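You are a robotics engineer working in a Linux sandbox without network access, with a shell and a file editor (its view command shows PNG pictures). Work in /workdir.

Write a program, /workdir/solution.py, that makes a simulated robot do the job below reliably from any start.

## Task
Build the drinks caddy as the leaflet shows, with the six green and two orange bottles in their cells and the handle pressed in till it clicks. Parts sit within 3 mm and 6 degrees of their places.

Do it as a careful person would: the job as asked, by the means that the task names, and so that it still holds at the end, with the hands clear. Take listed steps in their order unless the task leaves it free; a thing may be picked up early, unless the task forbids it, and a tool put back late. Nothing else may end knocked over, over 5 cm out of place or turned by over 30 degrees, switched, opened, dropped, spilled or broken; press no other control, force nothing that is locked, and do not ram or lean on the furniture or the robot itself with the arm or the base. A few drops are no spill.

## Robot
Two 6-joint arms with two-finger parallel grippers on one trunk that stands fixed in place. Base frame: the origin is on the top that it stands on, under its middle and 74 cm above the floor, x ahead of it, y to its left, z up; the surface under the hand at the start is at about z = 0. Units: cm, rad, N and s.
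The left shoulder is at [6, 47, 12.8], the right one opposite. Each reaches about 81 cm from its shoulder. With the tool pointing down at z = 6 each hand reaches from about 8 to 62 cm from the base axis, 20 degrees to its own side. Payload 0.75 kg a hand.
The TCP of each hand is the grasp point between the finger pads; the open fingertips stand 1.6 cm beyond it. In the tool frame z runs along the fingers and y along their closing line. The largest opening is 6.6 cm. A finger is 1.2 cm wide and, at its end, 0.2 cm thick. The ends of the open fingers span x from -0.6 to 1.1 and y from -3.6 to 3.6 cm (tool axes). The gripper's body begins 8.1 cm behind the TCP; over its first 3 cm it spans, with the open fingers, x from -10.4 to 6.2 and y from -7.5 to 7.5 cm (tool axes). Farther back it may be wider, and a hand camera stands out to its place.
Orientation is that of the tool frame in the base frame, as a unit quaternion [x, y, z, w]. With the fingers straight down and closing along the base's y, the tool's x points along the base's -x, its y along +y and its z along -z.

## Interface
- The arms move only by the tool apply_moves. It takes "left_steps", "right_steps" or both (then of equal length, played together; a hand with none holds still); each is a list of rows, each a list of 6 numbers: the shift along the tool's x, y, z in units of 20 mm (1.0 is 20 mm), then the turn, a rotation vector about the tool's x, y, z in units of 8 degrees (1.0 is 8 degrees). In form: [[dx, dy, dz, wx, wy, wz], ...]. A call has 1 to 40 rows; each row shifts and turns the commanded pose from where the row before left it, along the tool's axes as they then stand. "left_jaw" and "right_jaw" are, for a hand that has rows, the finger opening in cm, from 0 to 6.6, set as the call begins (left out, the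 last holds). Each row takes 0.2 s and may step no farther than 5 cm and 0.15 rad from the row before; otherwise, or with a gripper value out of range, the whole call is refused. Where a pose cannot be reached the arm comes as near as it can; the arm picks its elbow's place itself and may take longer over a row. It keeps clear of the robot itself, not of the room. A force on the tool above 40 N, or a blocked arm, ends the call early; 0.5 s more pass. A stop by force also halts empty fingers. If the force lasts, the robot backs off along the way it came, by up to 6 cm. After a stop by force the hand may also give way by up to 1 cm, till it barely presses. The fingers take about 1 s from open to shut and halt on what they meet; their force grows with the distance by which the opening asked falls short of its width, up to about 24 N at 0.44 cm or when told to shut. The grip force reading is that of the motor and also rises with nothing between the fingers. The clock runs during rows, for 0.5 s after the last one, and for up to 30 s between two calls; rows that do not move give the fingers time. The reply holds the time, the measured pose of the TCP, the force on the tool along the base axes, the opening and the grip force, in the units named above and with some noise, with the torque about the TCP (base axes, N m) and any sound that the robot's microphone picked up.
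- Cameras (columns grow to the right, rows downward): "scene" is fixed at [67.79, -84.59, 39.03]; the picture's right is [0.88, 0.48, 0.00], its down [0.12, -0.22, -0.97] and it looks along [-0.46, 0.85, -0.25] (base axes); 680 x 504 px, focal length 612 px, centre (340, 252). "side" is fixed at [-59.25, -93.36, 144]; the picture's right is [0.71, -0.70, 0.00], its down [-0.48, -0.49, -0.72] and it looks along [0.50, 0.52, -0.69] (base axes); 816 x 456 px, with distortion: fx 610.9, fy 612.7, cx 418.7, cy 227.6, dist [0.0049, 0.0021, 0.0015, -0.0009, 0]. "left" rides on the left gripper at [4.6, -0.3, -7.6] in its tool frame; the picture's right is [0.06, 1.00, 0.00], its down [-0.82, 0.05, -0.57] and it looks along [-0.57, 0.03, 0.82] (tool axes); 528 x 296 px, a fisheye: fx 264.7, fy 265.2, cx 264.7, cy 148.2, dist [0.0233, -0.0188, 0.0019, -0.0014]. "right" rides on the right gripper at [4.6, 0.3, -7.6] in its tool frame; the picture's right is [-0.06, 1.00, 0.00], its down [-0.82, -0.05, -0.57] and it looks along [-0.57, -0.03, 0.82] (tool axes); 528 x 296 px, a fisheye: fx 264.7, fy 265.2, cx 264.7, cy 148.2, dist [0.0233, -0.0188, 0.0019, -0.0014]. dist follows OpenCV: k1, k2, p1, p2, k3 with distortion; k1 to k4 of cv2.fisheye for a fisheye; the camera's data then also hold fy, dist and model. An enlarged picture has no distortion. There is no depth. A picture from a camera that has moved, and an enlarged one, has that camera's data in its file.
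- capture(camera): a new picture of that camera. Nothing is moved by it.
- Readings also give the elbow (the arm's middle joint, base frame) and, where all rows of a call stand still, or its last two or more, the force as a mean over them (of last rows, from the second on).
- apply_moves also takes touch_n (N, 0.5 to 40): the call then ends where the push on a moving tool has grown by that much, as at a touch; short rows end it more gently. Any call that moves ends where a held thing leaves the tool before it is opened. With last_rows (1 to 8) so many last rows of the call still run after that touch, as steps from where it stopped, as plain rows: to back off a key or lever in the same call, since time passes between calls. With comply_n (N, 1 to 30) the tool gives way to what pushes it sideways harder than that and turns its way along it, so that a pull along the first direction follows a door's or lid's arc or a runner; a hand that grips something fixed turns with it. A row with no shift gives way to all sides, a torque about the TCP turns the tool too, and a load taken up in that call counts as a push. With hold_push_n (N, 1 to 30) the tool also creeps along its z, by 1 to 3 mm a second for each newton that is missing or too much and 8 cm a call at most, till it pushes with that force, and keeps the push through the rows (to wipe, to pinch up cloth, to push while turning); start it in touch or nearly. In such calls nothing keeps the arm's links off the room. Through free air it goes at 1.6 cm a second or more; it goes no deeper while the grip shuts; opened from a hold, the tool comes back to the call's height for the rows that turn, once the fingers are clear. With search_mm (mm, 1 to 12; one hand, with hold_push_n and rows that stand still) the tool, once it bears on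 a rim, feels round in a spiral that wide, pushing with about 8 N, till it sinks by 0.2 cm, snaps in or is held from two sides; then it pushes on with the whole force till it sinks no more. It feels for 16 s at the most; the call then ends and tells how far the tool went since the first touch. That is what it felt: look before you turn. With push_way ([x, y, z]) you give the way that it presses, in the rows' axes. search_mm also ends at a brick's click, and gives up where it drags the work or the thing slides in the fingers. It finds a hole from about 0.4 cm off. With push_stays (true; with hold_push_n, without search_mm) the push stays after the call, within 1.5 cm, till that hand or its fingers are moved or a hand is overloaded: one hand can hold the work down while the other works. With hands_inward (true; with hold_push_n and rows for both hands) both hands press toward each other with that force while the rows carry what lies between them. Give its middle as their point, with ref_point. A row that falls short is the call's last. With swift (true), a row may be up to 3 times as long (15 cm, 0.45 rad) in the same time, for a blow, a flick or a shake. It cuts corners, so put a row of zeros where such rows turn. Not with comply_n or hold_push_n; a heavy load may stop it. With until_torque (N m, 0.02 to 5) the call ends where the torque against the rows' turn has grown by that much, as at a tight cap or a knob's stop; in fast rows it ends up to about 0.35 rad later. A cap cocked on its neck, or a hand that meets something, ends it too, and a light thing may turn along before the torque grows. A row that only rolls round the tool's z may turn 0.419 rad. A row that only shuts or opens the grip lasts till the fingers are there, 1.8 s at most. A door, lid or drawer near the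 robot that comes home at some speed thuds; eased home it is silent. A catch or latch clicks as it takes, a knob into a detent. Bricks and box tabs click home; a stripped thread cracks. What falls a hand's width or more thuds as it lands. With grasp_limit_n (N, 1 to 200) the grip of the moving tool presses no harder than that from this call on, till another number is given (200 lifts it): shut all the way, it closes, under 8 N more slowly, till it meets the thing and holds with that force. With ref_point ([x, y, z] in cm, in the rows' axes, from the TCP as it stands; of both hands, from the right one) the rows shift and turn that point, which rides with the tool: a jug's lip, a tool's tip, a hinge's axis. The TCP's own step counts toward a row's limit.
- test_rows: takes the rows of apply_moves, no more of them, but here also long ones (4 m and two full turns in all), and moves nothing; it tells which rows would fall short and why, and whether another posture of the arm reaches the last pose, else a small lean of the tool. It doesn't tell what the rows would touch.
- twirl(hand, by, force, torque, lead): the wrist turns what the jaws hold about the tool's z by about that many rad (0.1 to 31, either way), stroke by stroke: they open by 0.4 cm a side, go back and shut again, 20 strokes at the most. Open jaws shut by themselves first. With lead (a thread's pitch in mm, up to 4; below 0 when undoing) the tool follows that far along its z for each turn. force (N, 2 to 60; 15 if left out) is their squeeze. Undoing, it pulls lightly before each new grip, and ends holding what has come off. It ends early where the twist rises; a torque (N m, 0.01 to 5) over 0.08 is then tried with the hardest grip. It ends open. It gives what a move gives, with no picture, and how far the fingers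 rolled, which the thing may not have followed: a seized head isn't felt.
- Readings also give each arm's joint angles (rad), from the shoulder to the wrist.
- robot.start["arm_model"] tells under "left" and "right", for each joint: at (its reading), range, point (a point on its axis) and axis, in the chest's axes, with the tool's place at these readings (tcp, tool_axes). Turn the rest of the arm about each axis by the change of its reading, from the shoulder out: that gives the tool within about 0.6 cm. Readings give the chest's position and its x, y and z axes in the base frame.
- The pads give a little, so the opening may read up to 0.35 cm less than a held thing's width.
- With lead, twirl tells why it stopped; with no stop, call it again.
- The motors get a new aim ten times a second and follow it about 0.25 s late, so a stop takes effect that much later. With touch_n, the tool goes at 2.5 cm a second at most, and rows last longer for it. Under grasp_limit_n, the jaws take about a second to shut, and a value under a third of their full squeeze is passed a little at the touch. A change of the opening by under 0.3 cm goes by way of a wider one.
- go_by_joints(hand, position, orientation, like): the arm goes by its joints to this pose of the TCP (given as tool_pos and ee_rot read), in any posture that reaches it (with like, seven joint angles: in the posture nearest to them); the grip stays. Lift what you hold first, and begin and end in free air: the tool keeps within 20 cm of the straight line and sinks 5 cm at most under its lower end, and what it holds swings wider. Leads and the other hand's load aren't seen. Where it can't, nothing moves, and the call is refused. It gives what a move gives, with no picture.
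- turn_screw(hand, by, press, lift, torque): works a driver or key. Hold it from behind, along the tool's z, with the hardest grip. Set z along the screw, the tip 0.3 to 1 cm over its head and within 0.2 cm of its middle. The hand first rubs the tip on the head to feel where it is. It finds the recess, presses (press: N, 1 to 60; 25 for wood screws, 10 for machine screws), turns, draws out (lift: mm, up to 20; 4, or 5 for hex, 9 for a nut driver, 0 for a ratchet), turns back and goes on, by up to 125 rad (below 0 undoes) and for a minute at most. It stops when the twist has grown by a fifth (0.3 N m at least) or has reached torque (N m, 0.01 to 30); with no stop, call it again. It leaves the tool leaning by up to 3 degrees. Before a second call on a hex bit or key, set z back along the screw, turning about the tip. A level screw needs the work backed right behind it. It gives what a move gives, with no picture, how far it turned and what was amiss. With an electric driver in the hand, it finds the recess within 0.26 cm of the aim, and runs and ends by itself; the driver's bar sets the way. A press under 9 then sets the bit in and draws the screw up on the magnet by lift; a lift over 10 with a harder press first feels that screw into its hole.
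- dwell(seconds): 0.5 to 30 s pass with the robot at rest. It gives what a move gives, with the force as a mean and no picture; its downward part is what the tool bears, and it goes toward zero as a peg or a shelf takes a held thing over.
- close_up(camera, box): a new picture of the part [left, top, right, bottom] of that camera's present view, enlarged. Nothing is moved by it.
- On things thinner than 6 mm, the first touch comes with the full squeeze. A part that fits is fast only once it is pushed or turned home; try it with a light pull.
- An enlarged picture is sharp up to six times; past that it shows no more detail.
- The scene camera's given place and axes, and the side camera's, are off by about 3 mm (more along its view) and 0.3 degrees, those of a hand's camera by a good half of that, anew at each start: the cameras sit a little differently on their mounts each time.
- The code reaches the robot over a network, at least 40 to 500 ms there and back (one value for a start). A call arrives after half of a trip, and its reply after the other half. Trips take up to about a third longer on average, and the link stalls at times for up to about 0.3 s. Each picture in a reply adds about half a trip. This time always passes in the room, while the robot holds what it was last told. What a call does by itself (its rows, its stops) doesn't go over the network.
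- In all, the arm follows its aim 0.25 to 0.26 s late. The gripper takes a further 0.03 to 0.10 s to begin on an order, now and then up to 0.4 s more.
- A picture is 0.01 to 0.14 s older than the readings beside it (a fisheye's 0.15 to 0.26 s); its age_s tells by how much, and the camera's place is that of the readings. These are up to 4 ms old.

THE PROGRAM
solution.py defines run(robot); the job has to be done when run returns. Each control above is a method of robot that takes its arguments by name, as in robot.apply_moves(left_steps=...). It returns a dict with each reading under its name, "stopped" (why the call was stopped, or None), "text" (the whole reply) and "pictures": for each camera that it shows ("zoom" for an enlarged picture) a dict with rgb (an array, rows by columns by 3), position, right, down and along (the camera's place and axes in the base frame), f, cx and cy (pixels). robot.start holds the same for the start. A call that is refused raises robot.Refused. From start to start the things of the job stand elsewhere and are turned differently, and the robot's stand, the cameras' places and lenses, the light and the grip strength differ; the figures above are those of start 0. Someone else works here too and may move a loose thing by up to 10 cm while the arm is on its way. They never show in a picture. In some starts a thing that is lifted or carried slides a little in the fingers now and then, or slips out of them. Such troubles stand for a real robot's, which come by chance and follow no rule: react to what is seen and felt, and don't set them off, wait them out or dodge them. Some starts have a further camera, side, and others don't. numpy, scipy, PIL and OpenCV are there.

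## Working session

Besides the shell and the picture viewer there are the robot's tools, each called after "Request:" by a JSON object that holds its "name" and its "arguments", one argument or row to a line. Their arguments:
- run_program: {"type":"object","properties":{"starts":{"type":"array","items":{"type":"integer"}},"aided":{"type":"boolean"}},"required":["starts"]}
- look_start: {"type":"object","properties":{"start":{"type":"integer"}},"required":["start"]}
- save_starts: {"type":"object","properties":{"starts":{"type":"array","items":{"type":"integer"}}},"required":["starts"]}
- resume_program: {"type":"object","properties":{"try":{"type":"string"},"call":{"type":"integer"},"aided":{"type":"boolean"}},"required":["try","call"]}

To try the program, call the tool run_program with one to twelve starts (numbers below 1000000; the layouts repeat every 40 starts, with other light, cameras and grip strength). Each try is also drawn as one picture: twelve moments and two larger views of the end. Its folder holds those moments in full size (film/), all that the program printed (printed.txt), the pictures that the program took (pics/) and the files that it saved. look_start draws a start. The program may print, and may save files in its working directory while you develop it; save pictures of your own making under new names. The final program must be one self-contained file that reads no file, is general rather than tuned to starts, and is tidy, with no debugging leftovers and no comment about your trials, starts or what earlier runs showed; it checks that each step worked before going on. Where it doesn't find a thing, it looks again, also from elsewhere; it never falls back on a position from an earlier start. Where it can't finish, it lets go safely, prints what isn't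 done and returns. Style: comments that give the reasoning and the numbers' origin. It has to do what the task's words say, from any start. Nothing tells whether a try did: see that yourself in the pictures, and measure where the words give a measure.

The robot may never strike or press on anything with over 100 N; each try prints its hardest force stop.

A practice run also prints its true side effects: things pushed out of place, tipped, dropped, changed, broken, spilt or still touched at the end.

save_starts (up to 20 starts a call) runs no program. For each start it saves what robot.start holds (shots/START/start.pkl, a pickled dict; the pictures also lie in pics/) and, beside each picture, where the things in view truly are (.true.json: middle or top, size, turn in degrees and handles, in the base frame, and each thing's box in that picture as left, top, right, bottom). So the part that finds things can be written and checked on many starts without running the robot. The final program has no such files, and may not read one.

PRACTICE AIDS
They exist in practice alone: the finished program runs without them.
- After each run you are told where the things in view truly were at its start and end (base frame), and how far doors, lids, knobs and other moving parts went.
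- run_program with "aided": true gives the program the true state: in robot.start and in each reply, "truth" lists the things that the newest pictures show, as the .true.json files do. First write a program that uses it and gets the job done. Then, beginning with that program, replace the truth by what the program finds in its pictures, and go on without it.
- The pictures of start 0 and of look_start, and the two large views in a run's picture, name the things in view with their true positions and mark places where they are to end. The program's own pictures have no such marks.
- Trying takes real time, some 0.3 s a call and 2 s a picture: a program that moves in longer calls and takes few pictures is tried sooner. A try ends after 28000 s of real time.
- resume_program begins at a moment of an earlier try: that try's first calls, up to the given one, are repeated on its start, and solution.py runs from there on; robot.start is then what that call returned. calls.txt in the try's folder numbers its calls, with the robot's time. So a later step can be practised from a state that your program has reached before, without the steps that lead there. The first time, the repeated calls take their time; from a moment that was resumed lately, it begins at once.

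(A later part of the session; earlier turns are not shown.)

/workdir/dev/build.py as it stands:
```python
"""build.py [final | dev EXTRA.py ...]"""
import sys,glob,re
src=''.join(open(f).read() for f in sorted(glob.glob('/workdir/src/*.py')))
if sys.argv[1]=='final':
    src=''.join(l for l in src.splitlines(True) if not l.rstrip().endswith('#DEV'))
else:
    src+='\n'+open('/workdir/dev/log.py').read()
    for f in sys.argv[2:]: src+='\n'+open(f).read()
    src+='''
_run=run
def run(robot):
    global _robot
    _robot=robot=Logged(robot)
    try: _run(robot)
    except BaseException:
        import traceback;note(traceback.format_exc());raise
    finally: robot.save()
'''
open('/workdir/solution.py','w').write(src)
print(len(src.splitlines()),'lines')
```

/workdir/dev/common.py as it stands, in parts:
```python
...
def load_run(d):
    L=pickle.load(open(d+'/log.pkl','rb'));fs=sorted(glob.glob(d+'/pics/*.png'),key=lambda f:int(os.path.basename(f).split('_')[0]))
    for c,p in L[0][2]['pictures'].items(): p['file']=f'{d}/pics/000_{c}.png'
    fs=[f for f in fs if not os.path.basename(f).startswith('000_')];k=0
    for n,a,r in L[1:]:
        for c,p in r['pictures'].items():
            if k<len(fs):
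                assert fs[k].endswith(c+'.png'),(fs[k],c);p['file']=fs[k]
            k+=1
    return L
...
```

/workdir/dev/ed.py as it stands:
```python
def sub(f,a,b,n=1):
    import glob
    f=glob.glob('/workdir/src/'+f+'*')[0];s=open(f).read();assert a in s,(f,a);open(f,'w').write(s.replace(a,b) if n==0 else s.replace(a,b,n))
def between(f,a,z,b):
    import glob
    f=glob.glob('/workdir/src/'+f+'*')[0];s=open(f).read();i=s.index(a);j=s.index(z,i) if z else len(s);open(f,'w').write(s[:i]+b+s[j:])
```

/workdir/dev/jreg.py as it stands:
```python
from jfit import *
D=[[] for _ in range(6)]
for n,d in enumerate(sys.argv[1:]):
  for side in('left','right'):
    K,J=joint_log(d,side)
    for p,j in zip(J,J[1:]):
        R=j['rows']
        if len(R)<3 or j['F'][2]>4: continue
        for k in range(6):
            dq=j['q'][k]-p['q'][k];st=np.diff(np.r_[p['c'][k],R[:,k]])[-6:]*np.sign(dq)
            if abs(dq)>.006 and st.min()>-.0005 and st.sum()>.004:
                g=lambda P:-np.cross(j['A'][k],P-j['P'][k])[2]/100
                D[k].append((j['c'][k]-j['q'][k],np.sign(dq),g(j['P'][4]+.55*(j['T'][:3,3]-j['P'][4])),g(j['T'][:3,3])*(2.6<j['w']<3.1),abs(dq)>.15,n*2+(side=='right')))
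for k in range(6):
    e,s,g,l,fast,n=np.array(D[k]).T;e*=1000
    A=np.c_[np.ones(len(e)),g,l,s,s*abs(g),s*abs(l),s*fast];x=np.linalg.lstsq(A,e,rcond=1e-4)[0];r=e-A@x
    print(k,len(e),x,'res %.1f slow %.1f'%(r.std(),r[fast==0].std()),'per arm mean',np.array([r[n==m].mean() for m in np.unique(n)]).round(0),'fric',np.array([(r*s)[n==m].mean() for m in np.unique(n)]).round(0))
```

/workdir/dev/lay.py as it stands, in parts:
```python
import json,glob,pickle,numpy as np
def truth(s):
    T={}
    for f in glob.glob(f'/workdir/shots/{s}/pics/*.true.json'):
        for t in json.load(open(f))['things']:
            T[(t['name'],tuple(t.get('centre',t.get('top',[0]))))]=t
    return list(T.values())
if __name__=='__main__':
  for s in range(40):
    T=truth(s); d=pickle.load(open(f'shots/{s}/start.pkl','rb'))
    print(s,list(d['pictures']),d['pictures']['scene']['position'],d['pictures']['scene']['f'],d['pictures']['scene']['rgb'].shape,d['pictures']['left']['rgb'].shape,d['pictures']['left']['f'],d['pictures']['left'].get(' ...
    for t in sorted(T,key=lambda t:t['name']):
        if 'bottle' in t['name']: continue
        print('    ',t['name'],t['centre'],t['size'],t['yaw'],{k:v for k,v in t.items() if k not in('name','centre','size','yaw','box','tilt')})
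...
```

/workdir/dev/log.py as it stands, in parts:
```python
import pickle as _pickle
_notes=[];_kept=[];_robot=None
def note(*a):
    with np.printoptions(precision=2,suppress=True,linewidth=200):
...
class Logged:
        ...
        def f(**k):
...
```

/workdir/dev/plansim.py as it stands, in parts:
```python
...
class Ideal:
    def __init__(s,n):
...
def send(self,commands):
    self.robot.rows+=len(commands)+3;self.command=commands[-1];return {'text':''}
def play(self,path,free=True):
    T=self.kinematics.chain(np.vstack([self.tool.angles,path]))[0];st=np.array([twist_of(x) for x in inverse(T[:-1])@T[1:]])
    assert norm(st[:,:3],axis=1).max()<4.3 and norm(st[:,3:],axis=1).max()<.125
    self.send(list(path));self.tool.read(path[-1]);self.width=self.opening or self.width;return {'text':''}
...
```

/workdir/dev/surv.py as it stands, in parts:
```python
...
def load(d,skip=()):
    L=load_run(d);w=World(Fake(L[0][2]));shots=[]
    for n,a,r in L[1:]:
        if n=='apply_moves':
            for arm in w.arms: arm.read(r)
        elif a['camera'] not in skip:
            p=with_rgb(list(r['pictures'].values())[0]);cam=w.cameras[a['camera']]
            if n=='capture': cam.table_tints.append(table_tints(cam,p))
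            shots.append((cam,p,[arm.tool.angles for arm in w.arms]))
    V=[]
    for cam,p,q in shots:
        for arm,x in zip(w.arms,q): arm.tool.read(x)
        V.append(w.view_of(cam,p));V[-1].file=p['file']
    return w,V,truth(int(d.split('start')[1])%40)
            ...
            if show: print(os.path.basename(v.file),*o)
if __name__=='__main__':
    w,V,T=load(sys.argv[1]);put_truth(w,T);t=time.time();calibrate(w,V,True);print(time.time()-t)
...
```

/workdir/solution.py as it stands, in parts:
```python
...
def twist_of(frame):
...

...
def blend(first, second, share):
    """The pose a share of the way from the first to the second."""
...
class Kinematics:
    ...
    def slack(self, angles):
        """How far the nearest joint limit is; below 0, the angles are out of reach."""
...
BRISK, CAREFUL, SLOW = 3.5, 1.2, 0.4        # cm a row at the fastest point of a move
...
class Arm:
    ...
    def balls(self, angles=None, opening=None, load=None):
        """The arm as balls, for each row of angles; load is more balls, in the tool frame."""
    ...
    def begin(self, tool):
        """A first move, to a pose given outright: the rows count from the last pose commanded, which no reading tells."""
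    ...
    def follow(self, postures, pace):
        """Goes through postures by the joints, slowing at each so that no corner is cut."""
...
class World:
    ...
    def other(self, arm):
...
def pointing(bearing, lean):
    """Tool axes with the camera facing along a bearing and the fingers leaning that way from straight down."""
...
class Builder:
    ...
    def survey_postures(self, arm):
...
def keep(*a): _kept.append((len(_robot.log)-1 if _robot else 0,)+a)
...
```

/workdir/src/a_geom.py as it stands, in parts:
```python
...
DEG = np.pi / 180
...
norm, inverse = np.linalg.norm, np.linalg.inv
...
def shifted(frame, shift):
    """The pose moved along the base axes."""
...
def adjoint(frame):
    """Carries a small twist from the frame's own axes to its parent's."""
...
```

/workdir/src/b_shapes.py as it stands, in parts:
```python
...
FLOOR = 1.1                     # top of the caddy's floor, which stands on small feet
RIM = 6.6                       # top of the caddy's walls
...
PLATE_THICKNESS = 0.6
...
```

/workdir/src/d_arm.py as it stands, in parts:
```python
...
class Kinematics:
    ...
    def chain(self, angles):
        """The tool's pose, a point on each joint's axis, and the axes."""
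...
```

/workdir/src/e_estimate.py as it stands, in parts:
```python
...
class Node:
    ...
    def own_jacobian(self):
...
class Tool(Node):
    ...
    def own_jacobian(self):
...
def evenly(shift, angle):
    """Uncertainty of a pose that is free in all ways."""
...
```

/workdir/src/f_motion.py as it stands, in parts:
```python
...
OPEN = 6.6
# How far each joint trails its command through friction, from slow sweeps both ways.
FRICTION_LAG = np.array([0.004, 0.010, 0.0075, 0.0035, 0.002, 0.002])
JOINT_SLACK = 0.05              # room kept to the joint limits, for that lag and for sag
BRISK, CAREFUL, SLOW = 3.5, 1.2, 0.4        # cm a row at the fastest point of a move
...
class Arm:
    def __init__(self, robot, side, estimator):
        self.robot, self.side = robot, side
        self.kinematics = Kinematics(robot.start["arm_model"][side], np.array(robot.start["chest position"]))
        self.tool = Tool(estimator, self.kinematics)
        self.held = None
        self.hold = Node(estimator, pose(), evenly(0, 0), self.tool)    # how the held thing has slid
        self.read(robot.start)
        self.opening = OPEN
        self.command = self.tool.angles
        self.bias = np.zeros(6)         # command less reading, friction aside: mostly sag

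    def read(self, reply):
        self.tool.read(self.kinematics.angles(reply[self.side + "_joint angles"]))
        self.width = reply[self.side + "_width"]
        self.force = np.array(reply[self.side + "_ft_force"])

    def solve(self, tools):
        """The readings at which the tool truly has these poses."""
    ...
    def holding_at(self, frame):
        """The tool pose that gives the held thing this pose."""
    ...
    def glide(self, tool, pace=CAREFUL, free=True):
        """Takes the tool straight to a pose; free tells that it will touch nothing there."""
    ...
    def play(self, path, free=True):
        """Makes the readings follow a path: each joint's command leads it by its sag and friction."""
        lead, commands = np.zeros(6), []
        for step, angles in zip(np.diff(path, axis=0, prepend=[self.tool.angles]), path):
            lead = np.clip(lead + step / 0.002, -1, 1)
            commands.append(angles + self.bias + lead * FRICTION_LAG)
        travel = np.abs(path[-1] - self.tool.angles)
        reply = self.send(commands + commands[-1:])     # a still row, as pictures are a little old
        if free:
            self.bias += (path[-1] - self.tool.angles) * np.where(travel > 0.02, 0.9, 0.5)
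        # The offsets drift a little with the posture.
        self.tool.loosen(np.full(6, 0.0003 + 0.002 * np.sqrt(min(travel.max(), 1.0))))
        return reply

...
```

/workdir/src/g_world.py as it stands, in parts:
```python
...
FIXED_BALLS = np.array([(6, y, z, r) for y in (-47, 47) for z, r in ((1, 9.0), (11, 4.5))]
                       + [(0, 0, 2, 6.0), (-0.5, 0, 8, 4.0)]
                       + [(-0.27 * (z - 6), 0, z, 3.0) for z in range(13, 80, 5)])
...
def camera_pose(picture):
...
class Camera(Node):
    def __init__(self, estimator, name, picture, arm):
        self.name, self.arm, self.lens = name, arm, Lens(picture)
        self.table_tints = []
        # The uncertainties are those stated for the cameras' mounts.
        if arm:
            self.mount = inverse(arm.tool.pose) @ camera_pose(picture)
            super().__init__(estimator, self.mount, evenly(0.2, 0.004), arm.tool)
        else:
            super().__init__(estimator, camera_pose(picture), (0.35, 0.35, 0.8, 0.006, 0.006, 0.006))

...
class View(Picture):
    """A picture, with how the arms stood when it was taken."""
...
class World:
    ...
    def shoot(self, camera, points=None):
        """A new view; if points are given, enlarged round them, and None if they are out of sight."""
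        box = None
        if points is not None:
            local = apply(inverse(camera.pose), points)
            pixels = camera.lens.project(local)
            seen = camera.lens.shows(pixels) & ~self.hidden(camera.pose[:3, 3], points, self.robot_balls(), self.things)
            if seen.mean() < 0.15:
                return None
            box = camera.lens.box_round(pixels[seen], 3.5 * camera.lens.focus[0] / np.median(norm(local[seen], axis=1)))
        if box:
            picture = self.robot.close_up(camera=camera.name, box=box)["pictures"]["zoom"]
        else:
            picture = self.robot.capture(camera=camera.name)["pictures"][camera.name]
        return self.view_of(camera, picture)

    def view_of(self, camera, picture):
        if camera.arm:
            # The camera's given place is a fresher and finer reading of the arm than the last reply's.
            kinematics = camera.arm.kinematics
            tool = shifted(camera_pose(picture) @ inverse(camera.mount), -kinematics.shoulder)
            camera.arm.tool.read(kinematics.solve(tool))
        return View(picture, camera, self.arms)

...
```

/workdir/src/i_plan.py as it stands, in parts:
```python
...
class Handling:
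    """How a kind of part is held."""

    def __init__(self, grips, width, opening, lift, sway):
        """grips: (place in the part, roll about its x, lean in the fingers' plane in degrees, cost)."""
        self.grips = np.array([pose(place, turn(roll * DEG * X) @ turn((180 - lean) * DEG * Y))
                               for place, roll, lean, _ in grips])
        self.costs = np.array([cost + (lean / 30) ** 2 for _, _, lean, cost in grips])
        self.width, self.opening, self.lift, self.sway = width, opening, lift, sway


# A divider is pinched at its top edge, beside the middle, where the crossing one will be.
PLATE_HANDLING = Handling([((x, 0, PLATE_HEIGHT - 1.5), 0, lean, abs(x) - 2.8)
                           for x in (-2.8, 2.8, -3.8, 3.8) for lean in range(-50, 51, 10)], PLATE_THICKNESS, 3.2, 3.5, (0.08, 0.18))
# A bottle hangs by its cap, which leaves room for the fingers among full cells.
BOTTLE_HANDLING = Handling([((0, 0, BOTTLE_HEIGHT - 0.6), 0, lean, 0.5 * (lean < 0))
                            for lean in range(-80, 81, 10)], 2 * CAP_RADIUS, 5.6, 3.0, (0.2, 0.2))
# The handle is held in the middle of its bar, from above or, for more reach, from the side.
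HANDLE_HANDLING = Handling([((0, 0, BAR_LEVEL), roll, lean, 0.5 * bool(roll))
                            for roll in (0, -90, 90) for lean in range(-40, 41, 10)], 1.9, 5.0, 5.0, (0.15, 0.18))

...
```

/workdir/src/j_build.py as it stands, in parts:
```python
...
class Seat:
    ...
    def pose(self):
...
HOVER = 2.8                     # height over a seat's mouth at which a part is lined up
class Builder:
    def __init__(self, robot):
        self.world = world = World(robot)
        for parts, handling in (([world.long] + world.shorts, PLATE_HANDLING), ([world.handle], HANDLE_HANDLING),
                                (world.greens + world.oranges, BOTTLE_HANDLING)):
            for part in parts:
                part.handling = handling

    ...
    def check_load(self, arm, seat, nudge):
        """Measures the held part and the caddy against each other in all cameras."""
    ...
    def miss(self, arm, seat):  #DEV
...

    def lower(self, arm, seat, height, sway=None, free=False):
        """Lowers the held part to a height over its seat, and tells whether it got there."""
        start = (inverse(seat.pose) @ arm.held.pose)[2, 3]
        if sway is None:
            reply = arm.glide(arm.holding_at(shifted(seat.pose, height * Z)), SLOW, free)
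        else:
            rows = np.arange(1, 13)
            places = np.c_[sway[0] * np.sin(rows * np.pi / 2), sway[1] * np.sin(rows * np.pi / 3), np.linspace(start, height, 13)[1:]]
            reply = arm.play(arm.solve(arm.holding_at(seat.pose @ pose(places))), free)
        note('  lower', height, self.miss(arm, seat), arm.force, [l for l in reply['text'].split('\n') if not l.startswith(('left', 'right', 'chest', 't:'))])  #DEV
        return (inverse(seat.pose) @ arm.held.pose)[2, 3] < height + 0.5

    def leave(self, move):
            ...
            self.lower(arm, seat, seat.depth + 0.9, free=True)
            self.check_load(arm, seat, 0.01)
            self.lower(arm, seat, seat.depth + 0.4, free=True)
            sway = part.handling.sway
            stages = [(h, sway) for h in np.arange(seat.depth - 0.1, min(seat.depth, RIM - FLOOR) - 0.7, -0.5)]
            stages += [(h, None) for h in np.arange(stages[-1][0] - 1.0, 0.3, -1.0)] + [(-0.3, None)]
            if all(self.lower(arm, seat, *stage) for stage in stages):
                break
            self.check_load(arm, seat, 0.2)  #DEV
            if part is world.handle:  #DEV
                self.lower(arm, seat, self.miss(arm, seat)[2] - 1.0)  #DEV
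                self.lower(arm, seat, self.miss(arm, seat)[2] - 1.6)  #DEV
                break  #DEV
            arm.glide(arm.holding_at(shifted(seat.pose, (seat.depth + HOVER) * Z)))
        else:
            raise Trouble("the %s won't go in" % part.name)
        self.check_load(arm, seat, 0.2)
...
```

```bash
cd /workdir
python3 - <<'E'
import sys;sys.path.insert(0,'dev')
from ed import *
between('g','        return self.view_of(camera, picture)','        return View(picture','')
sub('g','''            self.mount = inverse(arm.tool.pose) @ camera_pose(picture)
            super().__init__(estimator, self.mount, evenly(0.2, 0.004), arm.tool)''','''            super().__init__(estimator, inverse(arm.tool.pose) @ camera_pose(picture), evenly(0.15, 0.004), arm.tool)''')
sub('f','''        self.tool.read(self.kinematics.angles(reply[self.side + "_joint angles"]))
''','''        # The tool's pose is read more finely than the joints are.
        self.tool.read(self.kinematics.solve(pose(reply[self.side + "_tool_pos"] - self.kinematics.shoulder,
                                                  Rotation.from_quat(reply[self.side + "_ee_rot"]).as_matrix())))
''')
between('f','# How far each joint trails','JOINT_SLACK','''# How far each joint stays behind its command, fitted to readings: through friction, and through
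# weight for each cm of the hand's lever about it. The shoulder's friction grows with its load.
FRICTION_LAG = np.array([0.0045, 0.0, 0.0065, 0.0025, 0.0025, 0.003])
SAG = np.array([0, 4.4, 3.0, 6.0, 4.0, 0]) * 1e-4
SAG_A_KILO = np.array([0, 4.0, 2.0, 14.0, 10.0, 0]) * 1e-4
LAG_A_SAG = np.array([0, 0.52, 0.05, 0, 0, 0])
''')
between('f','        lead, commands = np.zeros(6), []','        # The offsets drift','''        tools, points, axes = self.kinematics.chain(path)
        hand, load = (np.cross(axes, tools[:, :3, 3] - back * tools[:, :3, 2] - points)[..., 2].T for back in (10, 0))
        sags = hand * SAG + load * SAG_A_KILO * (self.held.handling.mass if self.held else 0)
        commands = []
        for step, angles, sag in zip(np.diff(path, axis=0, prepend=[self.tool.angles]), path, sags):
            self.lead = np.clip(self.lead + step / 0.0015, -1, 1)
            commands.append(angles + sag + self.bias + self.lead * (FRICTION_LAG + LAG_A_SAG * np.abs(sag)))
        travel = np.abs(path[-1] - self.tool.angles)
        reply = self.send(commands + commands[-1:])     # a still row, as pictures are a little old
        self.lead *= 0.5
        if free:
            self.bias += 0.3 * (path[-1] - self.tool.angles)
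''')
sub('f','''        self.bias = np.zeros(6)         # command less reading, friction aside: mostly sag
''','''        self.bias = np.zeros(6)         # command less reading, beyond the expected sag and friction
        self.lead = np.zeros(6)         # which way each joint last turned
''')
sub('f','''    def play(self''','''    def sway(self, path, extent, reach):
        """Adds to a path a wiggle of the held thing's foot, along and across it, by the joints that bear no weight."""
        rows, light = np.arange(1, len(path) + 1), [0, 3, 4, 5]
        shifts = np.c_[extent[0] * np.sin(rows * np.pi / 2), extent[1] * np.sin(rows * np.pi / 3), np.zeros((len(rows), 4))]
        jacobian = adjoint(inverse(self.hold.local @ self.held.local)) @ self.tool.own_jacobian()
        jacobian = (jacobian * np.array([[1], [1], [1], [3], [reach], [reach]]))[:, light]
        path[:, light] += shifts @ jacobian @ inverse(jacobian.T @ jacobian + np.diag([200, 25, 25, 25]))
        return path

    def play(self''')
sub('i','def __init__(self, grips, width, opening, lift, sway):','def __init__(self, grips, width, opening, lift, sway, mass):')
sub('i','self.lift, self.sway = width, opening, lift, sway','self.lift, self.sway, self.mass = width, opening, lift, sway, mass')
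between('i','# A divider is pinched','# A bottle hangs','''# A plate pivots easily between the pads, and less so the deeper it is held. The short
# dividers are held beside their middle, where the long one will cross.
LONG_HANDLING = Handling([((x, 0, z), 0, lean, 0.3 * abs(x) + 0.5 * (z - 3.2))
                          for x in (0, -3.2, 3.2) for z in (3.2, 5.5) for lean in range(-50, 51, 10)],
                         PLATE_THICKNESS, 2.8, 3.5, (0.15, 0.18), 0.06)
SHORT_HANDLING = Handling([((x, 0, z), 0, lean, abs(x) - 3 + z - 4.8)
                           for x in (-3, 3, -3.8, 3.8) for z in (4.8, 5.6, 6.4) for lean in range(-60, 61, 10)],
                          PLATE_THICKNESS, 2.8, 3.5, (0.15, 0.18), 0.03)
''')
sub('i','(0.2, 0.2))','(0.2, 0.2), 0.3)');sub('i','5.0, 5.0, (0.15, 0.18))','5.0, 5.0, (0.15, 0.18), 0.12)')
sub('j','(([world.long] + world.shorts, PLATE_HANDLING),','(([world.long], LONG_HANDLING), (world.shorts, SHORT_HANDLING),')
between('j','    def lower(self','            self.check_load(arm, seat, 0.2)  #DEV','''    def height(self, arm, seat):
        return (inverse(seat.pose) @ arm.held.pose)[2, 3]

    def lower(self, arm, seat, height, sway=False, free=False):
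        """Lowers the held part to a height over its seat, and tells whether it got there unhindered."""
        part = arm.held
        if sway:
            heights = np.linspace(self.height(arm, seat), height, 37)[1:, None]
            path = arm.solve(arm.holding_at(seat.pose @ pose(heights * Z)))
            reply = arm.play(arm.sway(path, part.handling.sway, part.shape.half[0]), free)
        else:
            reply = arm.glide(arm.holding_at(shifted(seat.pose, height * Z)), SLOW, free)
        note('  lower', height, self.miss(arm, seat), arm.force, [l for l in reply['text'].split('\\n') if not l.startswith(('left', 'right', 'chest', 't:'))])  #DEV
        return self.height(arm, seat) - height < 1.0 and arm.force[2] < 7

    def insert(self, arm, seat):
        self.lower(arm, seat, seat.depth + HOVER - 0.6, free=True)
        self.lower(arm, seat, seat.depth + 1.0, free=True)
        self.check_load(arm, seat, 0.01)
        self.lower(arm, seat, seat.depth + 0.4, free=True)
        entered = min(seat.depth, RIM - FLOOR) - 1.2
        for height in np.arange(seat.depth - 0.5, entered - 0.5, -0.8):
            if not self.lower(arm, seat, height, sway=True):
                return False
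        self.check_load(arm, seat, 0.1)
        if arm.held.pose[2, 2] < np.cos(3 * DEG):
            return False
        for height in np.r_[np.arange(height - 1.0, 0.3, -1.0), -0.2, -0.6, -0.9]:
            if not self.lower(arm, seat, height):
                break
        return self.height(arm, seat) < 0.5

    def leave(self, move):
        world, arm, part, seat = self.world, move.arm, move.part, move.seat
        self.travel(arm, arm.solve(arm.holding_at(shifted(seat.pose, (seat.depth + HOVER) * Z))))
        for attempt in range(4):
            self.check_load(arm, seat, 0.2 if attempt else 0.03)
            if self.insert(arm, seat):
                break
            note('JAM', part.name)  #DEV
''')
E
sed -i 's/V.append(w.view_of(cam,p))/V.append(View(p,cam,w.arms))/' dev/surv.py
export OMP_NUM_THREADS=1; python3 dev/plansim.py 0 1 && python3 dev/build.py dev
```

```text
0 ok lL0:0 sL-10:1 sL-10:1 sL-10:1 gR50:4 gR40:3 gR40:2 gL10:0 gL20:0 gL40:2 oR30:1 oR20:1 hL40:2 | 805s cpu 19s gap 1.0 look -0.19
1 ok lL0:0 sL-10:1 sL-10:1 sL10:1 gR40:2 gR30:1 gR30:1 gR20:0 gR10:0 gL30:2 oR10:0 oR0:0 hR40:2 | 776s cpu 20s gap 0.8 look -0.17
1697 lines
```

Request:
{"name": "run_program", "arguments": {
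  "starts": [0,1,6],
  "aided": true
}}

```text
start 0: the program ran to its end; ended at 1113 s after 547 calls; force stops 0; side effects: none; picture: runs/013_start0/film.png
truly, at the start (base frame, cm): drinks caddy middle [30.8, 13.7, 3.5], turned 104.0 degrees; long divider middle [51.1, 46.9, 4.3], turned -89.0 degrees; short divider middle [33.1, 46.4, 4.3], turned -89.0 degrees; short divider middle [39.1, 46.6, 4.3], turned -89.0 degrees; short divider middle [45.1, 46.7, 4.3], turned -89.0 degrees; lime soda bottle middle [37.6, -11.5, 7.6], turned -11.0 degrees; lime soda bottle middle [29.2, -8.4, 7.6], turned 173.0 degrees; lime soda bottle middle [11.7, -6.9, 7.6], turned 118.0 degrees; orange soda bottle middle [55.5, -18.8, 7.6], turned -140.0 degrees; lime soda bottle middle [15.2, -23.4, 7.6], turned 94.0 degrees; lime soda bottle middle [18.4, -35.0, 7.6], turned 159.0 degrees; lime soda bottle middle [36.4, -22.3, 7.6], turned -81.0 degrees; orange soda bottle middle [35.7, -35.9, 7.6], turned 58.0 degrees; caddy handle middle [52.8, 9.1, 11.2], turned -80.0 degrees; handle holder middle [52.8, 9.1, 2.0], turned -80.0 degrees; divider holder middle [42.1, 46.7, 1.3], turned -89.0 degrees
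truly, at the end (base frame, cm): drinks caddy middle [30.8, 13.8, 3.5], turned 104.0 degrees; long divider middle [30.8, 13.8, 4.6], turned -76.0 degrees; short divider middle [32.4, 7.6, 4.6], turned -166.0 degrees; short divider middle [29.2, 19.9, 4.6], turned -166.0 degrees; short divider middle [30.8, 13.8, 4.6], turned -166.0 degrees; lime soda bottle middle [31.4, 23.9, 8.7], turned -11.0 degrees; lime soda bottle middle [25.4, 22.4, 8.7], turned -158.0 degrees; lime soda bottle middle [33.1, 17.8, 8.7], turned 177.0 degrees; orange soda bottle middle [36.2, 5.5, 8.7], turned -111.0 degrees; lime soda bottle middle [26.9, 16.2, 8.7], turned 107.0 degrees; lime soda bottle middle [28.6, 9.8, 8.7], turned -171.0 degrees; lime soda bottle middle [34.7, 11.7, 8.7], turned -168.0 degrees; orange soda bottle middle [30.0, 3.8, 8.7], turned 103.0 degrees; caddy handle middle [30.8, 13.8, 13.4], turned -76.0 degrees; divider holder middle [42.0, 46.7, 1.3], turned -89.0 degrees

start 1: the program ran to its end; ended at 1130 s after 532 calls; force stops 0; side effects: none; picture: runs/013_start1/film.png
truly, at the start (base frame, cm): drinks caddy middle [28.2, 3.6, 3.5], turned -88.0 degrees; long divider middle [39.2, 34.0, 4.3], turned -97.0 degrees; short divider middle [21.3, 36.1, 4.3], turned -97.0 degrees; short divider middle [27.3, 35.4, 4.3], turned -97.0 degrees; short divider middle [33.3, 34.7, 4.3], turned -97.0 degrees; lime soda bottle middle [52.9, -23.2, 7.6], turned -171.0 degrees; lime soda bottle middle [5.0, -18.6, 7.6], turned -138.0 degrees; lime soda bottle middle [22.3, -39.7, 7.6], turned 178.0 degrees; orange soda bottle middle [42.8, -22.7, 7.6], turned 121.0 degrees; lime soda bottle middle [17.1, -16.5, 7.6], turned -101.0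 degrees; lime soda bottle middle [37.1, -31.4, 7.6], turned -14.0 degrees; lime soda bottle middle [8.2, -31.7, 7.6], turned -168.0 degrees; orange soda bottle middle [28.5, -17.1, 7.6], turned 114.0 degrees; caddy handle middle [43.9, -0.3, 11.2], turned -96.0 degrees; handle holder middle [43.9, -0.3, 2.0], turned -96.0 degrees; divider holder middle [30.3, 35.1, 1.3], turned -97.0 degrees
truly, at the end (base frame, cm): drinks caddy middle [28.2, 3.7, 3.5], turned -88.0 degrees; long divider middle [28.2, 3.7, 4.6], turned -88.0 degrees; short divider middle [28.0, 10.1, 4.6], turned 2.0 degrees; short divider middle [28.5, -2.7, 4.6], turned -178.0 degrees; short divider middle [28.2, 3.7, 4.6], turned -178.0 degrees; lime soda bottle middle [31.5, 0.5, 8.7], turned -143.0 degrees; lime soda bottle middle [24.8, 6.9, 8.7], turned -165.0 degrees; lime soda bottle middle [24.7, 13.2, 8.7], turned -137.0 degrees; orange soda bottle middle [31.6, -5.6, 8.7], turned 138.0 degrees; lime soda bottle middle [31.3, 13.3, 8.7], turned -55.0 degrees; lime soda bottle middle [31.4, 7.2, 8.7], turned 18.0 degrees; lime soda bottle middle [25.2, 0.5, 8.7], turned 179.0 degrees; orange soda bottle middle [25.4, -5.9, 8.7], turned 104.0 degrees; caddy handle middle [28.2, 3.7, 13.4], turned -88.0 degrees; divider holder middle [30.5, 35.0, 1.3], turned -97.0 degrees

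start 6: the program ran to its end; ended at 249 s after 112 calls; force stops 0; side effects: none; picture: runs/013_start6/film.png
truly, at the start (base frame, cm): drinks caddy middle [37.9, 14.9, 3.5], turned -92.0 degrees; long divider middle [37.1, 51.5, 4.3], turned -63.0 degrees; short divider middle [21.1, 43.3, 4.3], turned -63.0 degrees; short divider middle [26.4, 46.1, 4.3], turned -63.0 degrees; short divider middle [31.8, 48.8, 4.3], turned -63.0 degrees; lime soda bottle middle [57.2, -10.2, 7.6], turned 129.0 degrees; lime soda bottle middle [12.7, -29.1, 7.6], turned 8.0 degrees; lime soda bottle middle [28.9, -10.0, 7.6], turned 56.0 degrees; orange soda bottle middle [33.4, -21.2, 7.6], turned -18.0 degrees; lime soda bottle middle [22.3, 22.0, 7.6], turned 161.0 degrees; lime soda bottle middle [37.8, -7.8, 7.6], turned -30.0 degrees; lime soda bottle middle [65.5, 11.1, 7.6], turned 5.0 degrees; orange soda bottle middle [15.3, -20.6, 7.6], turned 49.0 degrees; caddy handle middle [51.5, 12.0, 11.2], turned -90.0 degrees; handle holder middle [51.5, 12.0, 2.0], turned -90.0 degrees; divider holder middle [29.1, 47.4, 1.3], turned -63.0 degrees
truly, at the end (base frame, cm): drinks caddy middle [37.9, 14.9, 3.5], turned -92.0 degrees; long divider middle [37.9, 14.9, 4.6], turned -92.0 degrees; short divider middle [21.0, 43.3, 4.3], turned -63.0 degrees; short divider middle [37.6, 8.5, 4.6], turned -2.0 degrees; short divider middle [31.7, 48.8, 4.3], turned -63.0 degrees; lime soda bottle middle [57.2, -10.2, 7.6], turned 129.0 degrees; lime soda bottle middle [12.7, -29.1, 7.6], turned 8.0 degrees; lime soda bottle middle [28.9, -10.0, 7.6], turned 56.0 degrees; orange soda bottle middle [33.4, -21.2, 7.6], turned -18.0 degrees; lime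 soda bottle middle [22.3, 22.0, 7.6], turned 161.0 degrees; lime soda bottle middle [37.8, -7.8, 7.6], turned -30.0 degrees; lime soda bottle middle [65.5, 11.1, 7.6], turned 5.0 degrees; orange soda bottle middle [15.3, -20.6, 7.6], turned 49.0 degrees; caddy handle middle [51.5, 12.0, 11.2], turned -90.0 degrees; divider holder middle [29.0, 47.4, 1.3], turned -63.0 degrees; handle holder middle [51.5, 12.0, 2.0], turned -90.0 degrees
Not done: the left arm stopped: out of reach
```

View /workdir/runs/013_start0/film.png

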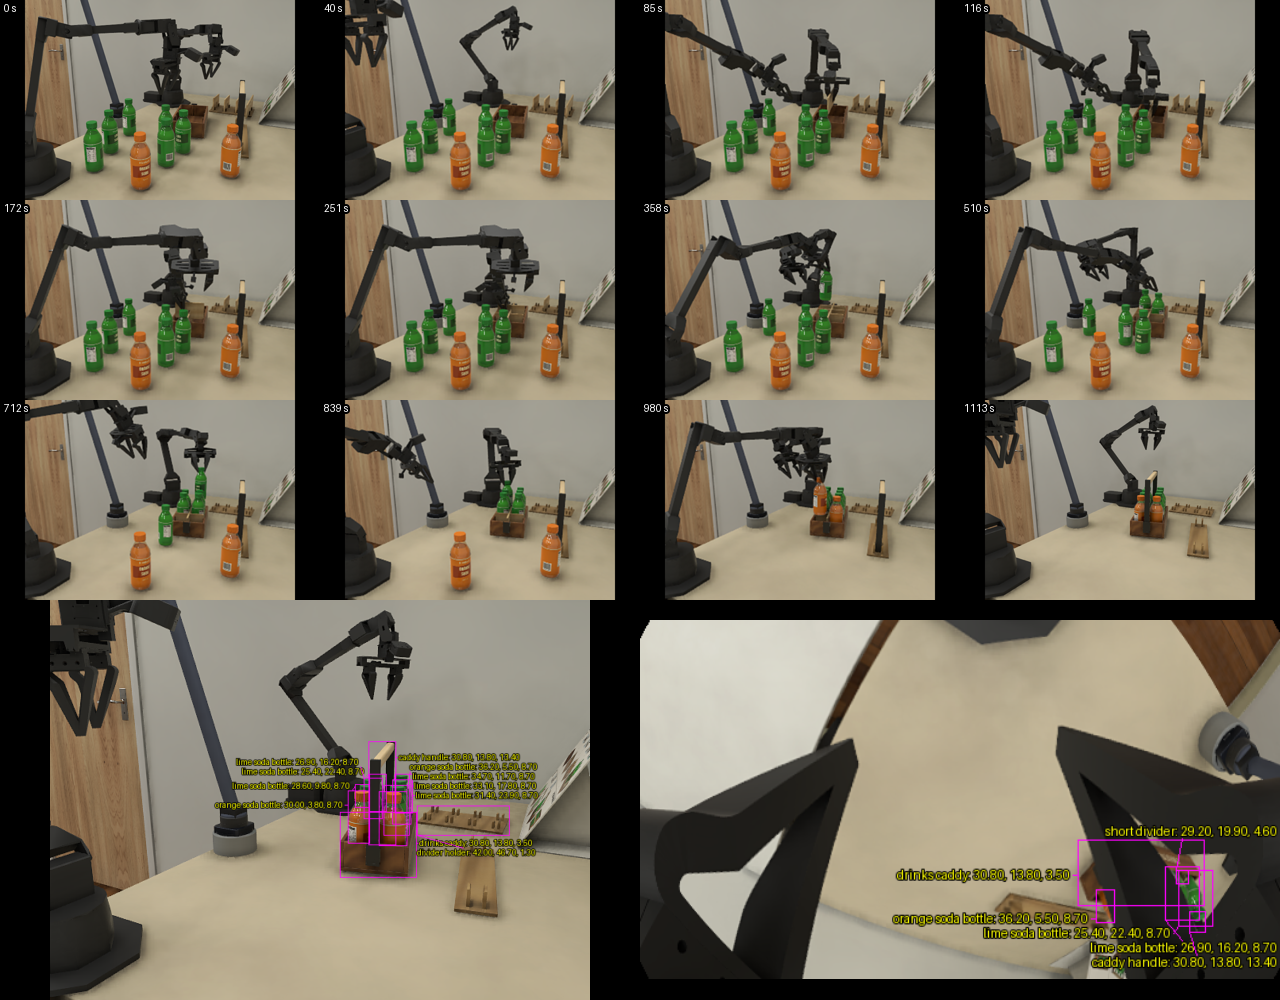

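```bash
cd /workdir; grep JAM runs/013_start*/notes.txt; for s in 0 1; do sed -n '/MOVE handle/,$p' runs/013_start$s/notes.txt | cut -c1-190 | grep -v 'track'; done; tail -32 runs/013_start6/notes.txt | grep -v right_ | cut -c1-150
```

```text
[507] MOVE handle left 2.29 [52.85  9.73] [30.82 14.33] [ 0.    0.   19.45] [ 0.64  0.   -0.77]
[507]   lookouts 35 0.02
[507]   route right 1 50.02 46.05 [3.03 3.94] 2.89
[508]   route left 2 87.70 79.86 [5.   2.61] 2.61
[515]   settle [-0.01  0.05 -0.09] [-0.09  0.04 -0.27]
[516] grip handle 1.67 [ 0.01 -0.    0.09  0.   -0.    0.  ] [-0.1  -0.   -0.07 -0.   -0.    0.01]
[517]   route left 2 120.85 48.24 [1.67 1.81] 1.67
[522]   miss [-0.44  0.17  6.83  1.34 -0.22 -0.06] hold [ 0.15 -0.03 -0.04 -0.94 -0.11  0.8 ]
[523]   lower 6.30 [-0.13 -0.06  6.11  0.26  0.34 -0.31] [-2.7  2.9 -3.6] []
[524]   lower 5.10 [ 0.09 -0.02  5.03  0.1  -0.01  0.11] [ 0.7 -1.8  1.1] []
[528]   miss [ 0.11  0.06  5.06  0.61 -0.14  0.12] hold [ 0.16 -0.07 -0.06 -1.34 -0.23  1.04]
[529]   lower 4.50 [-0.19 -0.06  4.32 -0.14  0.48  0.17] [-3.8 -0.2 -1.7] []
[530]   lower 3.60 [ 0.08 -0.19  3.88 -0.19 -0.42 -0.28] [-0.7  0.9 -1.1] []
[531]   lower 2.80 [-0.19  0.    2.7  -0.23  0.28 -0.01] [-0.7  0.8 -0.4] []
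[535]   miss [-0.01  0.08  2.64 -0.23 -0.26  0.  ] hold [ 0.18 -0.06 -0.04 -1.41 -0.94  1.1 ]
[536]   lower 1.80 [-0.02  0.02  1.91  0.07 -0.09  0.19] [0.5 0.  1.5] []
[537]   lower 0.80 [-0.01  0.04  0.98  0.11 -0.12  0.11] [ 0.4 -0.4  1.8] []
[538]   lower -0.20 [ 0.29  0.02  0.27  0.07 -0.66  0.2 ] [ 1.4 -0.9  5.1] []
[539]   lower -0.60 [ 0.44  0.14  0.15 -0.02 -1.19  0.38] [0.  1.3 9.7] ['heard: snap']
[543]   miss [ 0.03  0.09  0.15 -0.06 -0.11  0.08] hold [-0.19  0.01 -0.28 -1.64 -0.61  2.34]
[545]   route left 2 61.48 46.64 [1.65 5.  ] 1.65
[546]   route right 1 95.91 95.91 [4.36 5.  ] 4.36
[493] MOVE handle right 2.32 [43.46 -0.47] [27.75  3.46] [ 0.    0.   19.45] [ 0.64  0.   -0.77]
[493]   lookouts 27 0.10
[493]   route right 2 47.25 30.24 [2.63 2.61] 2.60
[500]   settle [-0.1  -0.03 -0.04] [ 0.16 -0.4  -0.01]
[501] grip handle 1.76 [ 0.1   0.    0.04 -0.    0.01  0.  ] [ 0.27  0.06  0.08 -0.    0.01 -0.  ]
[502]   route right 2 132.27 18.53 [1.95 1.81] 0.88
[507]   miss [ 0.01  0.13  6.87  0.12  0.14 -0.1 ] hold [ 0.06 -0.01  0.15  0.06  0.2   0.05]
[508]   lower 6.30 [-0.06  0.06  6.5   0.1   0.11  0.03] [3.8 6.1 1.7] []
[509]   lower 5.10 [-0.07 -0.03  4.97 -0.    0.02 -0.19] [4.5 6.7 0.9] []
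[513]   miss [-0.08  0.05  4.91  0.21 -0.04 -0.22] hold [ 0.06 -0.01  0.18 -0.12  0.06  0.2 ]
[514]   lower 4.50 [-0.06 -0.09  4.58 -0.12 -0.11  0.05] [ 0.  -1.3 -0.1] []
[515]   lower 3.60 [-0.07  0.07  3.29  0.11  0.38  0.05] [ 2.8  2.6 -0.4] []
[516]   lower 2.80 [-0.09  0.03  2.95 -0.06  0.04  0.14] [2.9 4.9 0.7] []
[520]   miss [-0.05  0.01  2.97 -0.   -0.05 -0.01] hold [ 0.05 -0.01  0.19 -0.15 -0.09  0.41]
[521]   lower 1.80 [0.02 0.09 1.72 0.28 0.03 0.13] [0.1 0.3 1.9] []
[522]   lower 0.80 [ 0.03  0.1   0.85  0.22 -0.03 -0.07] [4.2 5.4 0.6] []
[523]   lower -0.20 [ 0.15  0.04  0.21  0.12 -0.38 -0.1 ] [-0.2 -5.   6.2] ['heard: snap']
[524]   lower -0.60 [ 0.31  0.02  0.2   0.07 -0.85 -0.17] [-1.  -5.3 11. ] []
[528]   miss [ 0.01  0.02  0.13  0.22  0.05 -0.01] hold [ 0.06 -0.01  0.2  -0.38  0.77  0.4 ]
[530]   route left 2 128.61 92.47 [4.36 5.  ] 2.52
[531]   route right 2 73.54 64.24 [1.63 5.  ] 1.63
[104]   track caddy 0.20 0.66
[104]   track caddy 1.50 0.63
[104]   track short divider 0.05 0.57
[104]   track short divider 0.80 0.54
[104]   miss [-0.12 -0.05  0.07  0.29  0.83  0.35] hold [ 0.07 -0.02 -0.1   0.18  1.23 -0.27]
[106] costs [0.57 0.6 ] [0.57 0.64]
[106] MOVE short divider left 0.57 [22.13 43.75] [38.77 15.25] [-3.   0.   4.8] [ 0.17  0.   -0.98]
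[106]   lookouts 36 0.44
[106]   route left 3 100.85 89.28 [2.99 3.08] 2.99
[111]   track short divider 0.03 0.68
[111]   track short divider 1.00 0.68
[112] STOP t: 248.3
left_tool_pos: [19.3, 46.48, 10.16]
left_ee_rot: [0.531, 0.843, -0.045, 0.067]
left_ft_force: [0.7, -1.6, 2.7]
left_torque: [0.04, 0.06, 0.1]
left_width: 2.81
left_finger_force: 0.0
left_joint angles: [-0.201, -0.764, 0.0, 2.63, 0.168, 1.246, -1.379]
left_elbow: [-10.08, 43.7, 38.61]
left hand out of reach, approached as far as the arm can: row 1 (row 1: the arm would meet the robot's body; short by 0.3 cm and 0.0 rad)
left joints allow a turn about the tool's z of: [1.571, -4.363]
chest position: [0.01, 0.01, 12.8]
chest axes: [[1.0, 0.0, 0.0], [0.0, 1.0, 0.0], [0.0, 0.0, 1.0]]
```

```bash
cd /workdir && ls -l --time-style=full-iso solution.py runs/013_start0/film.png runs/013_start6/film.png | cut -c30-; ls runs/013_start0/pics/*.png | wc -l; du -sh runs; df -h . | tail -1
cat > dev/x_probe.py <<'E'
def run(robot):
    b=Builder(robot);w=b.world;rng=np.random.default_rng(int(robot.start['left_tool_pos'][0]*100))
    for arm in w.arms:
        arm.begin(shifted(arm.tool.pose,6*Z));arm.follow([b.survey_postures(arm)[2]],BRISK)
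    for n in range(420):
        arm=w.arms[n%2];K=arm.kinematics;C=K.chain(arm.command)[0];kind=n//2%7
        if kind<4: goal=np.r_[rng.normal(size=2)*2,rng.uniform(-10,20)]
        elif kind<6: goal=np.r_[rng.normal(size=2)*4,rng.uniform(8,40)]-K.shoulder
        else: goal=w.other(arm).balls()[0][rng.integers(20,45),:3]-K.shoulder
        for _ in range(500):
            axes=pointing(rng.uniform(-3.2,3.2),rng.uniform(-20,50)*DEG)
            a=rng.uniform(-1.3,1.3) if kind<4 else rng.uniform(-3.2,3.2)
            first=pose(goal+26*np.array([np.cos(a),np.sin(a),0])+rng.uniform(0,8)*Z,axes)
            T=np.array([blend(first,pose(goal,axes),s) for s in np.linspace(0,1,27)]);q=K.solve(T)
            if (K.slack(q[:14])>.1).all(): break
        else: continue
        Q=np.vstack([np.linspace(arm.command,q[0],13)[:-1],q]);T=K.chain(Q)[0]
        rows=[(twist_of(s)/evenly(2.0,8*DEG)).tolist() for s in inverse(T[:-1])@T[1:]]
        try: r=robot.test_rows(**{arm.side+'_steps':rows})
        except robot.Refused as e: note('refused',e);continue
        keep('probe',arm.side,kind,Q[1:],w.other(arm).tool.angles,r['text'])
E
python3 dev/build.py dev dev/x_probe.py
```

```text
749 1970-01-01 00:00:00.000000000 +0000 runs/013_start0/film.png
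037 1970-01-01 00:00:00.000000000 +0000 runs/013_start6/film.png
680 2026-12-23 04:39:32.782502324 +0000 solution.py
257
700M	runs
/dev/vda        252G  2.3G   79G   3% /
1719 lines
```

Request:
{"name": "run_program", "arguments": {
  "starts": [6],
  "aided": true
}}

```text
start 6: the program ran to its end; ended at 211 s after 364 calls; force stops 0; side effects: none; picture: runs/014_start6/film.png
truly, at the start (base frame, cm): drinks caddy middle [37.9, 14.9, 3.5], turned -92.0 degrees; long divider middle [37.1, 51.5, 4.3], turned -63.0 degrees; short divider middle [21.1, 43.3, 4.3], turned -63.0 degrees; short divider middle [26.4, 46.1, 4.3], turned -63.0 degrees; short divider middle [31.8, 48.8, 4.3], turned -63.0 degrees; lime soda bottle middle [57.2, -10.2, 7.6], turned 129.0 degrees; lime soda bottle middle [12.7, -29.1, 7.6], turned 8.0 degrees; lime soda bottle middle [28.9, -10.0, 7.6], turned 56.0 degrees; orange soda bottle middle [33.4, -21.2, 7.6], turned -18.0 degrees; lime soda bottle middle [22.3, 22.0, 7.6], turned 161.0 degrees; lime soda bottle middle [37.8, -7.8, 7.6], turned -30.0 degrees; lime soda bottle middle [65.5, 11.1, 7.6], turned 5.0 degrees; orange soda bottle middle [15.3, -20.6, 7.6], turned 49.0 degrees; caddy handle middle [51.5, 12.0, 11.2], turned -90.0 degrees; handle holder middle [51.5, 12.0, 2.0], turned -90.0 degrees; divider holder middle [29.1, 47.4, 1.3], turned -63.0 degrees
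truly, at the end (base frame, cm): drinks caddy middle [37.9, 14.9, 3.5], turned -92.0 degrees; long divider middle [37.1, 51.5, 4.3], turned -63.0 degrees; short divider middle [21.1, 43.3, 4.3], turned -63.0 degrees; short divider middle [26.4, 46.1, 4.3], turned -63.0 degrees; short divider middle [31.8, 48.8, 4.3], turned -63.0 degrees; lime soda bottle middle [57.2, -10.2, 7.6], turned 129.0 degrees; lime soda bottle middle [12.7, -29.1, 7.6], turned 8.0 degrees; lime soda bottle middle [28.9, -10.0, 7.6], turned 56.0 degrees; orange soda bottle middle [33.4, -21.2, 7.6], turned -18.0 degrees; lime soda bottle middle [22.3, 22.0, 7.6], turned 161.0 degrees; lime soda bottle middle [37.8, -7.8, 7.6], turned -30.0 degrees; lime soda bottle middle [65.5, 11.1, 7.6], turned 5.0 degrees; orange soda bottle middle [15.3, -20.6, 7.6], turned 49.0 degrees; caddy handle middle [51.5, 12.0, 11.2], turned -90.0 degrees; divider holder middle [29.1, 47.4, 1.3], turned -63.0 degrees
```

```bash
cd /workdir; cat > dev/t2.py <<'E'
from surv import *
import re,collections
d='runs/014_start6';L=pickle.load(open(d+'/log.pkl','rb'));S=pickle.load(open('shots/6/start.pkl','rb'))
class R: start=S
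w=World(R);P=[k[2:] for k in pickle.load(open(d+'/kept.pkl','rb'))]
why=collections.Counter();out=[]
for side,kind,Q,qo,text in P:
    m=re.search(r'row (\d+): ([^;)]*)',text)
    why[re.sub(r'[-\d.]+','#',m.group(2)) if m else 'ok']+=1
    arm=w.arms[side=='right'];w.other(arm).tool.read(qo)
    n=int(m.group(1))-1 if m else len(Q)
    for i in range(max(0,n-6),min(n+1,len(Q))):
        if i==n and 'meet' not in m.group(2): continue
        B=arm.balls(Q[i],6.6)[0];g=lambda A,C:(cdist(A[:,:3],C[:,:3])-A[:,3:]-C[:,3]).min()
        H=B[:-12];out.append((i==n,g(H,B[-5:]),g(H,FIXED_BALLS[:4]),g(B,FIXED_BALLS[4:]),g(B,w.other(arm).balls()[0]),*Q[i],side=='right',kind))
if __name__=='__main__':
    print(why);print(P[0][-1][:500]);O=np.array(out);bad=O[O[:,0]==1];k=(bad[:,1:5]).argmin(1)
    for j,n in enumerate(['upper','base','mast','other']):
        if (k==j).any(): print(n,(k==j).sum(),np.percentile(bad[k==j,1+j],[0,25,50,75,90,100]))
    arm=w.arms[0];B=arm.balls(arm.kinematics.angles([-0.201, -0.764, 0.0, 2.63, 0.168, 1.246, -1.379]),6.6)[0];print(g(B[:-12],B[-5:]),g(B[:-12],FIXED_BALLS[:4]))
E
python3 dev/t2.py
```

```text
Counter({"the arm would meet the robot's body": 194, 'ok': 85, 'joint # at its end (# is at the shoulder': 70, "the arm can't take that pose from this posture": 10, 'joint #, # at its end (# is at the shoulder': 1})
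left hand would fall short: row 32, 33, 34, 35, 36, 37, 38 (row 32: the arm would meet the robot's body; short by 1.2 cm and 0.0 rad; no clear posture reaches the last pose from here)
upper 2 [3.31 3.38 3.44 3.5  3.54 3.57]
base 117 [-1.7   0.45  1.39  2.97  3.53  4.24]
mast 75 [-4.71 -2.74 -2.14 -1.45 -1.22 -0.5 ]
11.044086827502653 2.708937257126375
```

```bash
cd /workdir && cat > dev/t3.py <<'E'
from t2 import *
from scipy.optimize import least_squares
O=np.array(out);bad=O[O[:,0]==1];bad=bad[bad[:,1:5].argmin(1)<2]
bad=np.vstack([bad,np.r_[1,0,0,0,0,w.arms[0].kinematics.angles([-0.201, -0.764, 0.0, 2.63, 0.168, 1.246, -1.379]),0,0]])
H=np.array([w.arms[int(b[11])].balls(b[5:11],6.6)[0][:-12]-np.r_[w.arms[int(b[11])].kinematics.shoulder[:2],0,0] for b in bad])
def cap(x): return (np.hypot(norm(H[...,:2],axis=2),np.maximum(H[...,2]-x[1],0))-x[0]-H[...,3])
def cyl(x): a=norm(H[...,:2],axis=2)-x[0];b=H[...,2]-x[1];return np.hypot(np.maximum(a,0),np.maximum(b,0))+np.minimum(np.maximum(a,b),0)-H[...,3]
def bx(x): q=np.dstack([abs(H[...,0])-x[0],abs(H[...,1])-x[2],H[...,2]-x[1]]);return norm(np.maximum(q,0),axis=2)+np.minimum(q.max(2),0)-H[...,3]
for f in(cap,cyl,bx):
    F=lambda x:np.minimum(np.minimum(f(x),cap(x[3:])).min(1),bad[:,1]-x[5])
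    r=least_squares(F,[10,8,10,6,13,2.],loss='soft_l1');print(f.__name__,r.x,np.percentile(r.fun,[0,10,50,90,100]),r.fun[-1],np.bincount(f(r.x).argmin(1)))
E
python3 dev/t3.py
```

```text
cap [13.22 -0.83 10.   -9.38 27.77  6.46] [-6.46 -0.84  0.05  0.77  1.86] -6.457817643402661 [21 34  0  1  0  1  0  1  0  1  0  2 11 31  2  2  0  3  0  0  0  1  0  1  0  0  0  0  0  7  0  0  0  1]
cyl [ 9.98  9.57 19.48  2.03 16.95  4.22] [-4.22 -1.35 -0.01  1.39  2.52] -4.2221471902924765 [16 50  1  1  0  2  6  0  1  0  0  2  4 15  0  2  1  2  3  3  0  1  1  3  0  0  0  0  1  4  0  0  0  1]
bx [ 9.2   9.42  7.84  2.87 13.66  6.2 ] [-6.2  -0.94  0.08  0.69  1.89] -6.197828085782309 [16 41  0  5  0  3  5  0  1  1  0  2  4 21  0  3  2  3  2  2  1  2  0  1  0  0  0  0  1  3  0  0  0  1]
```

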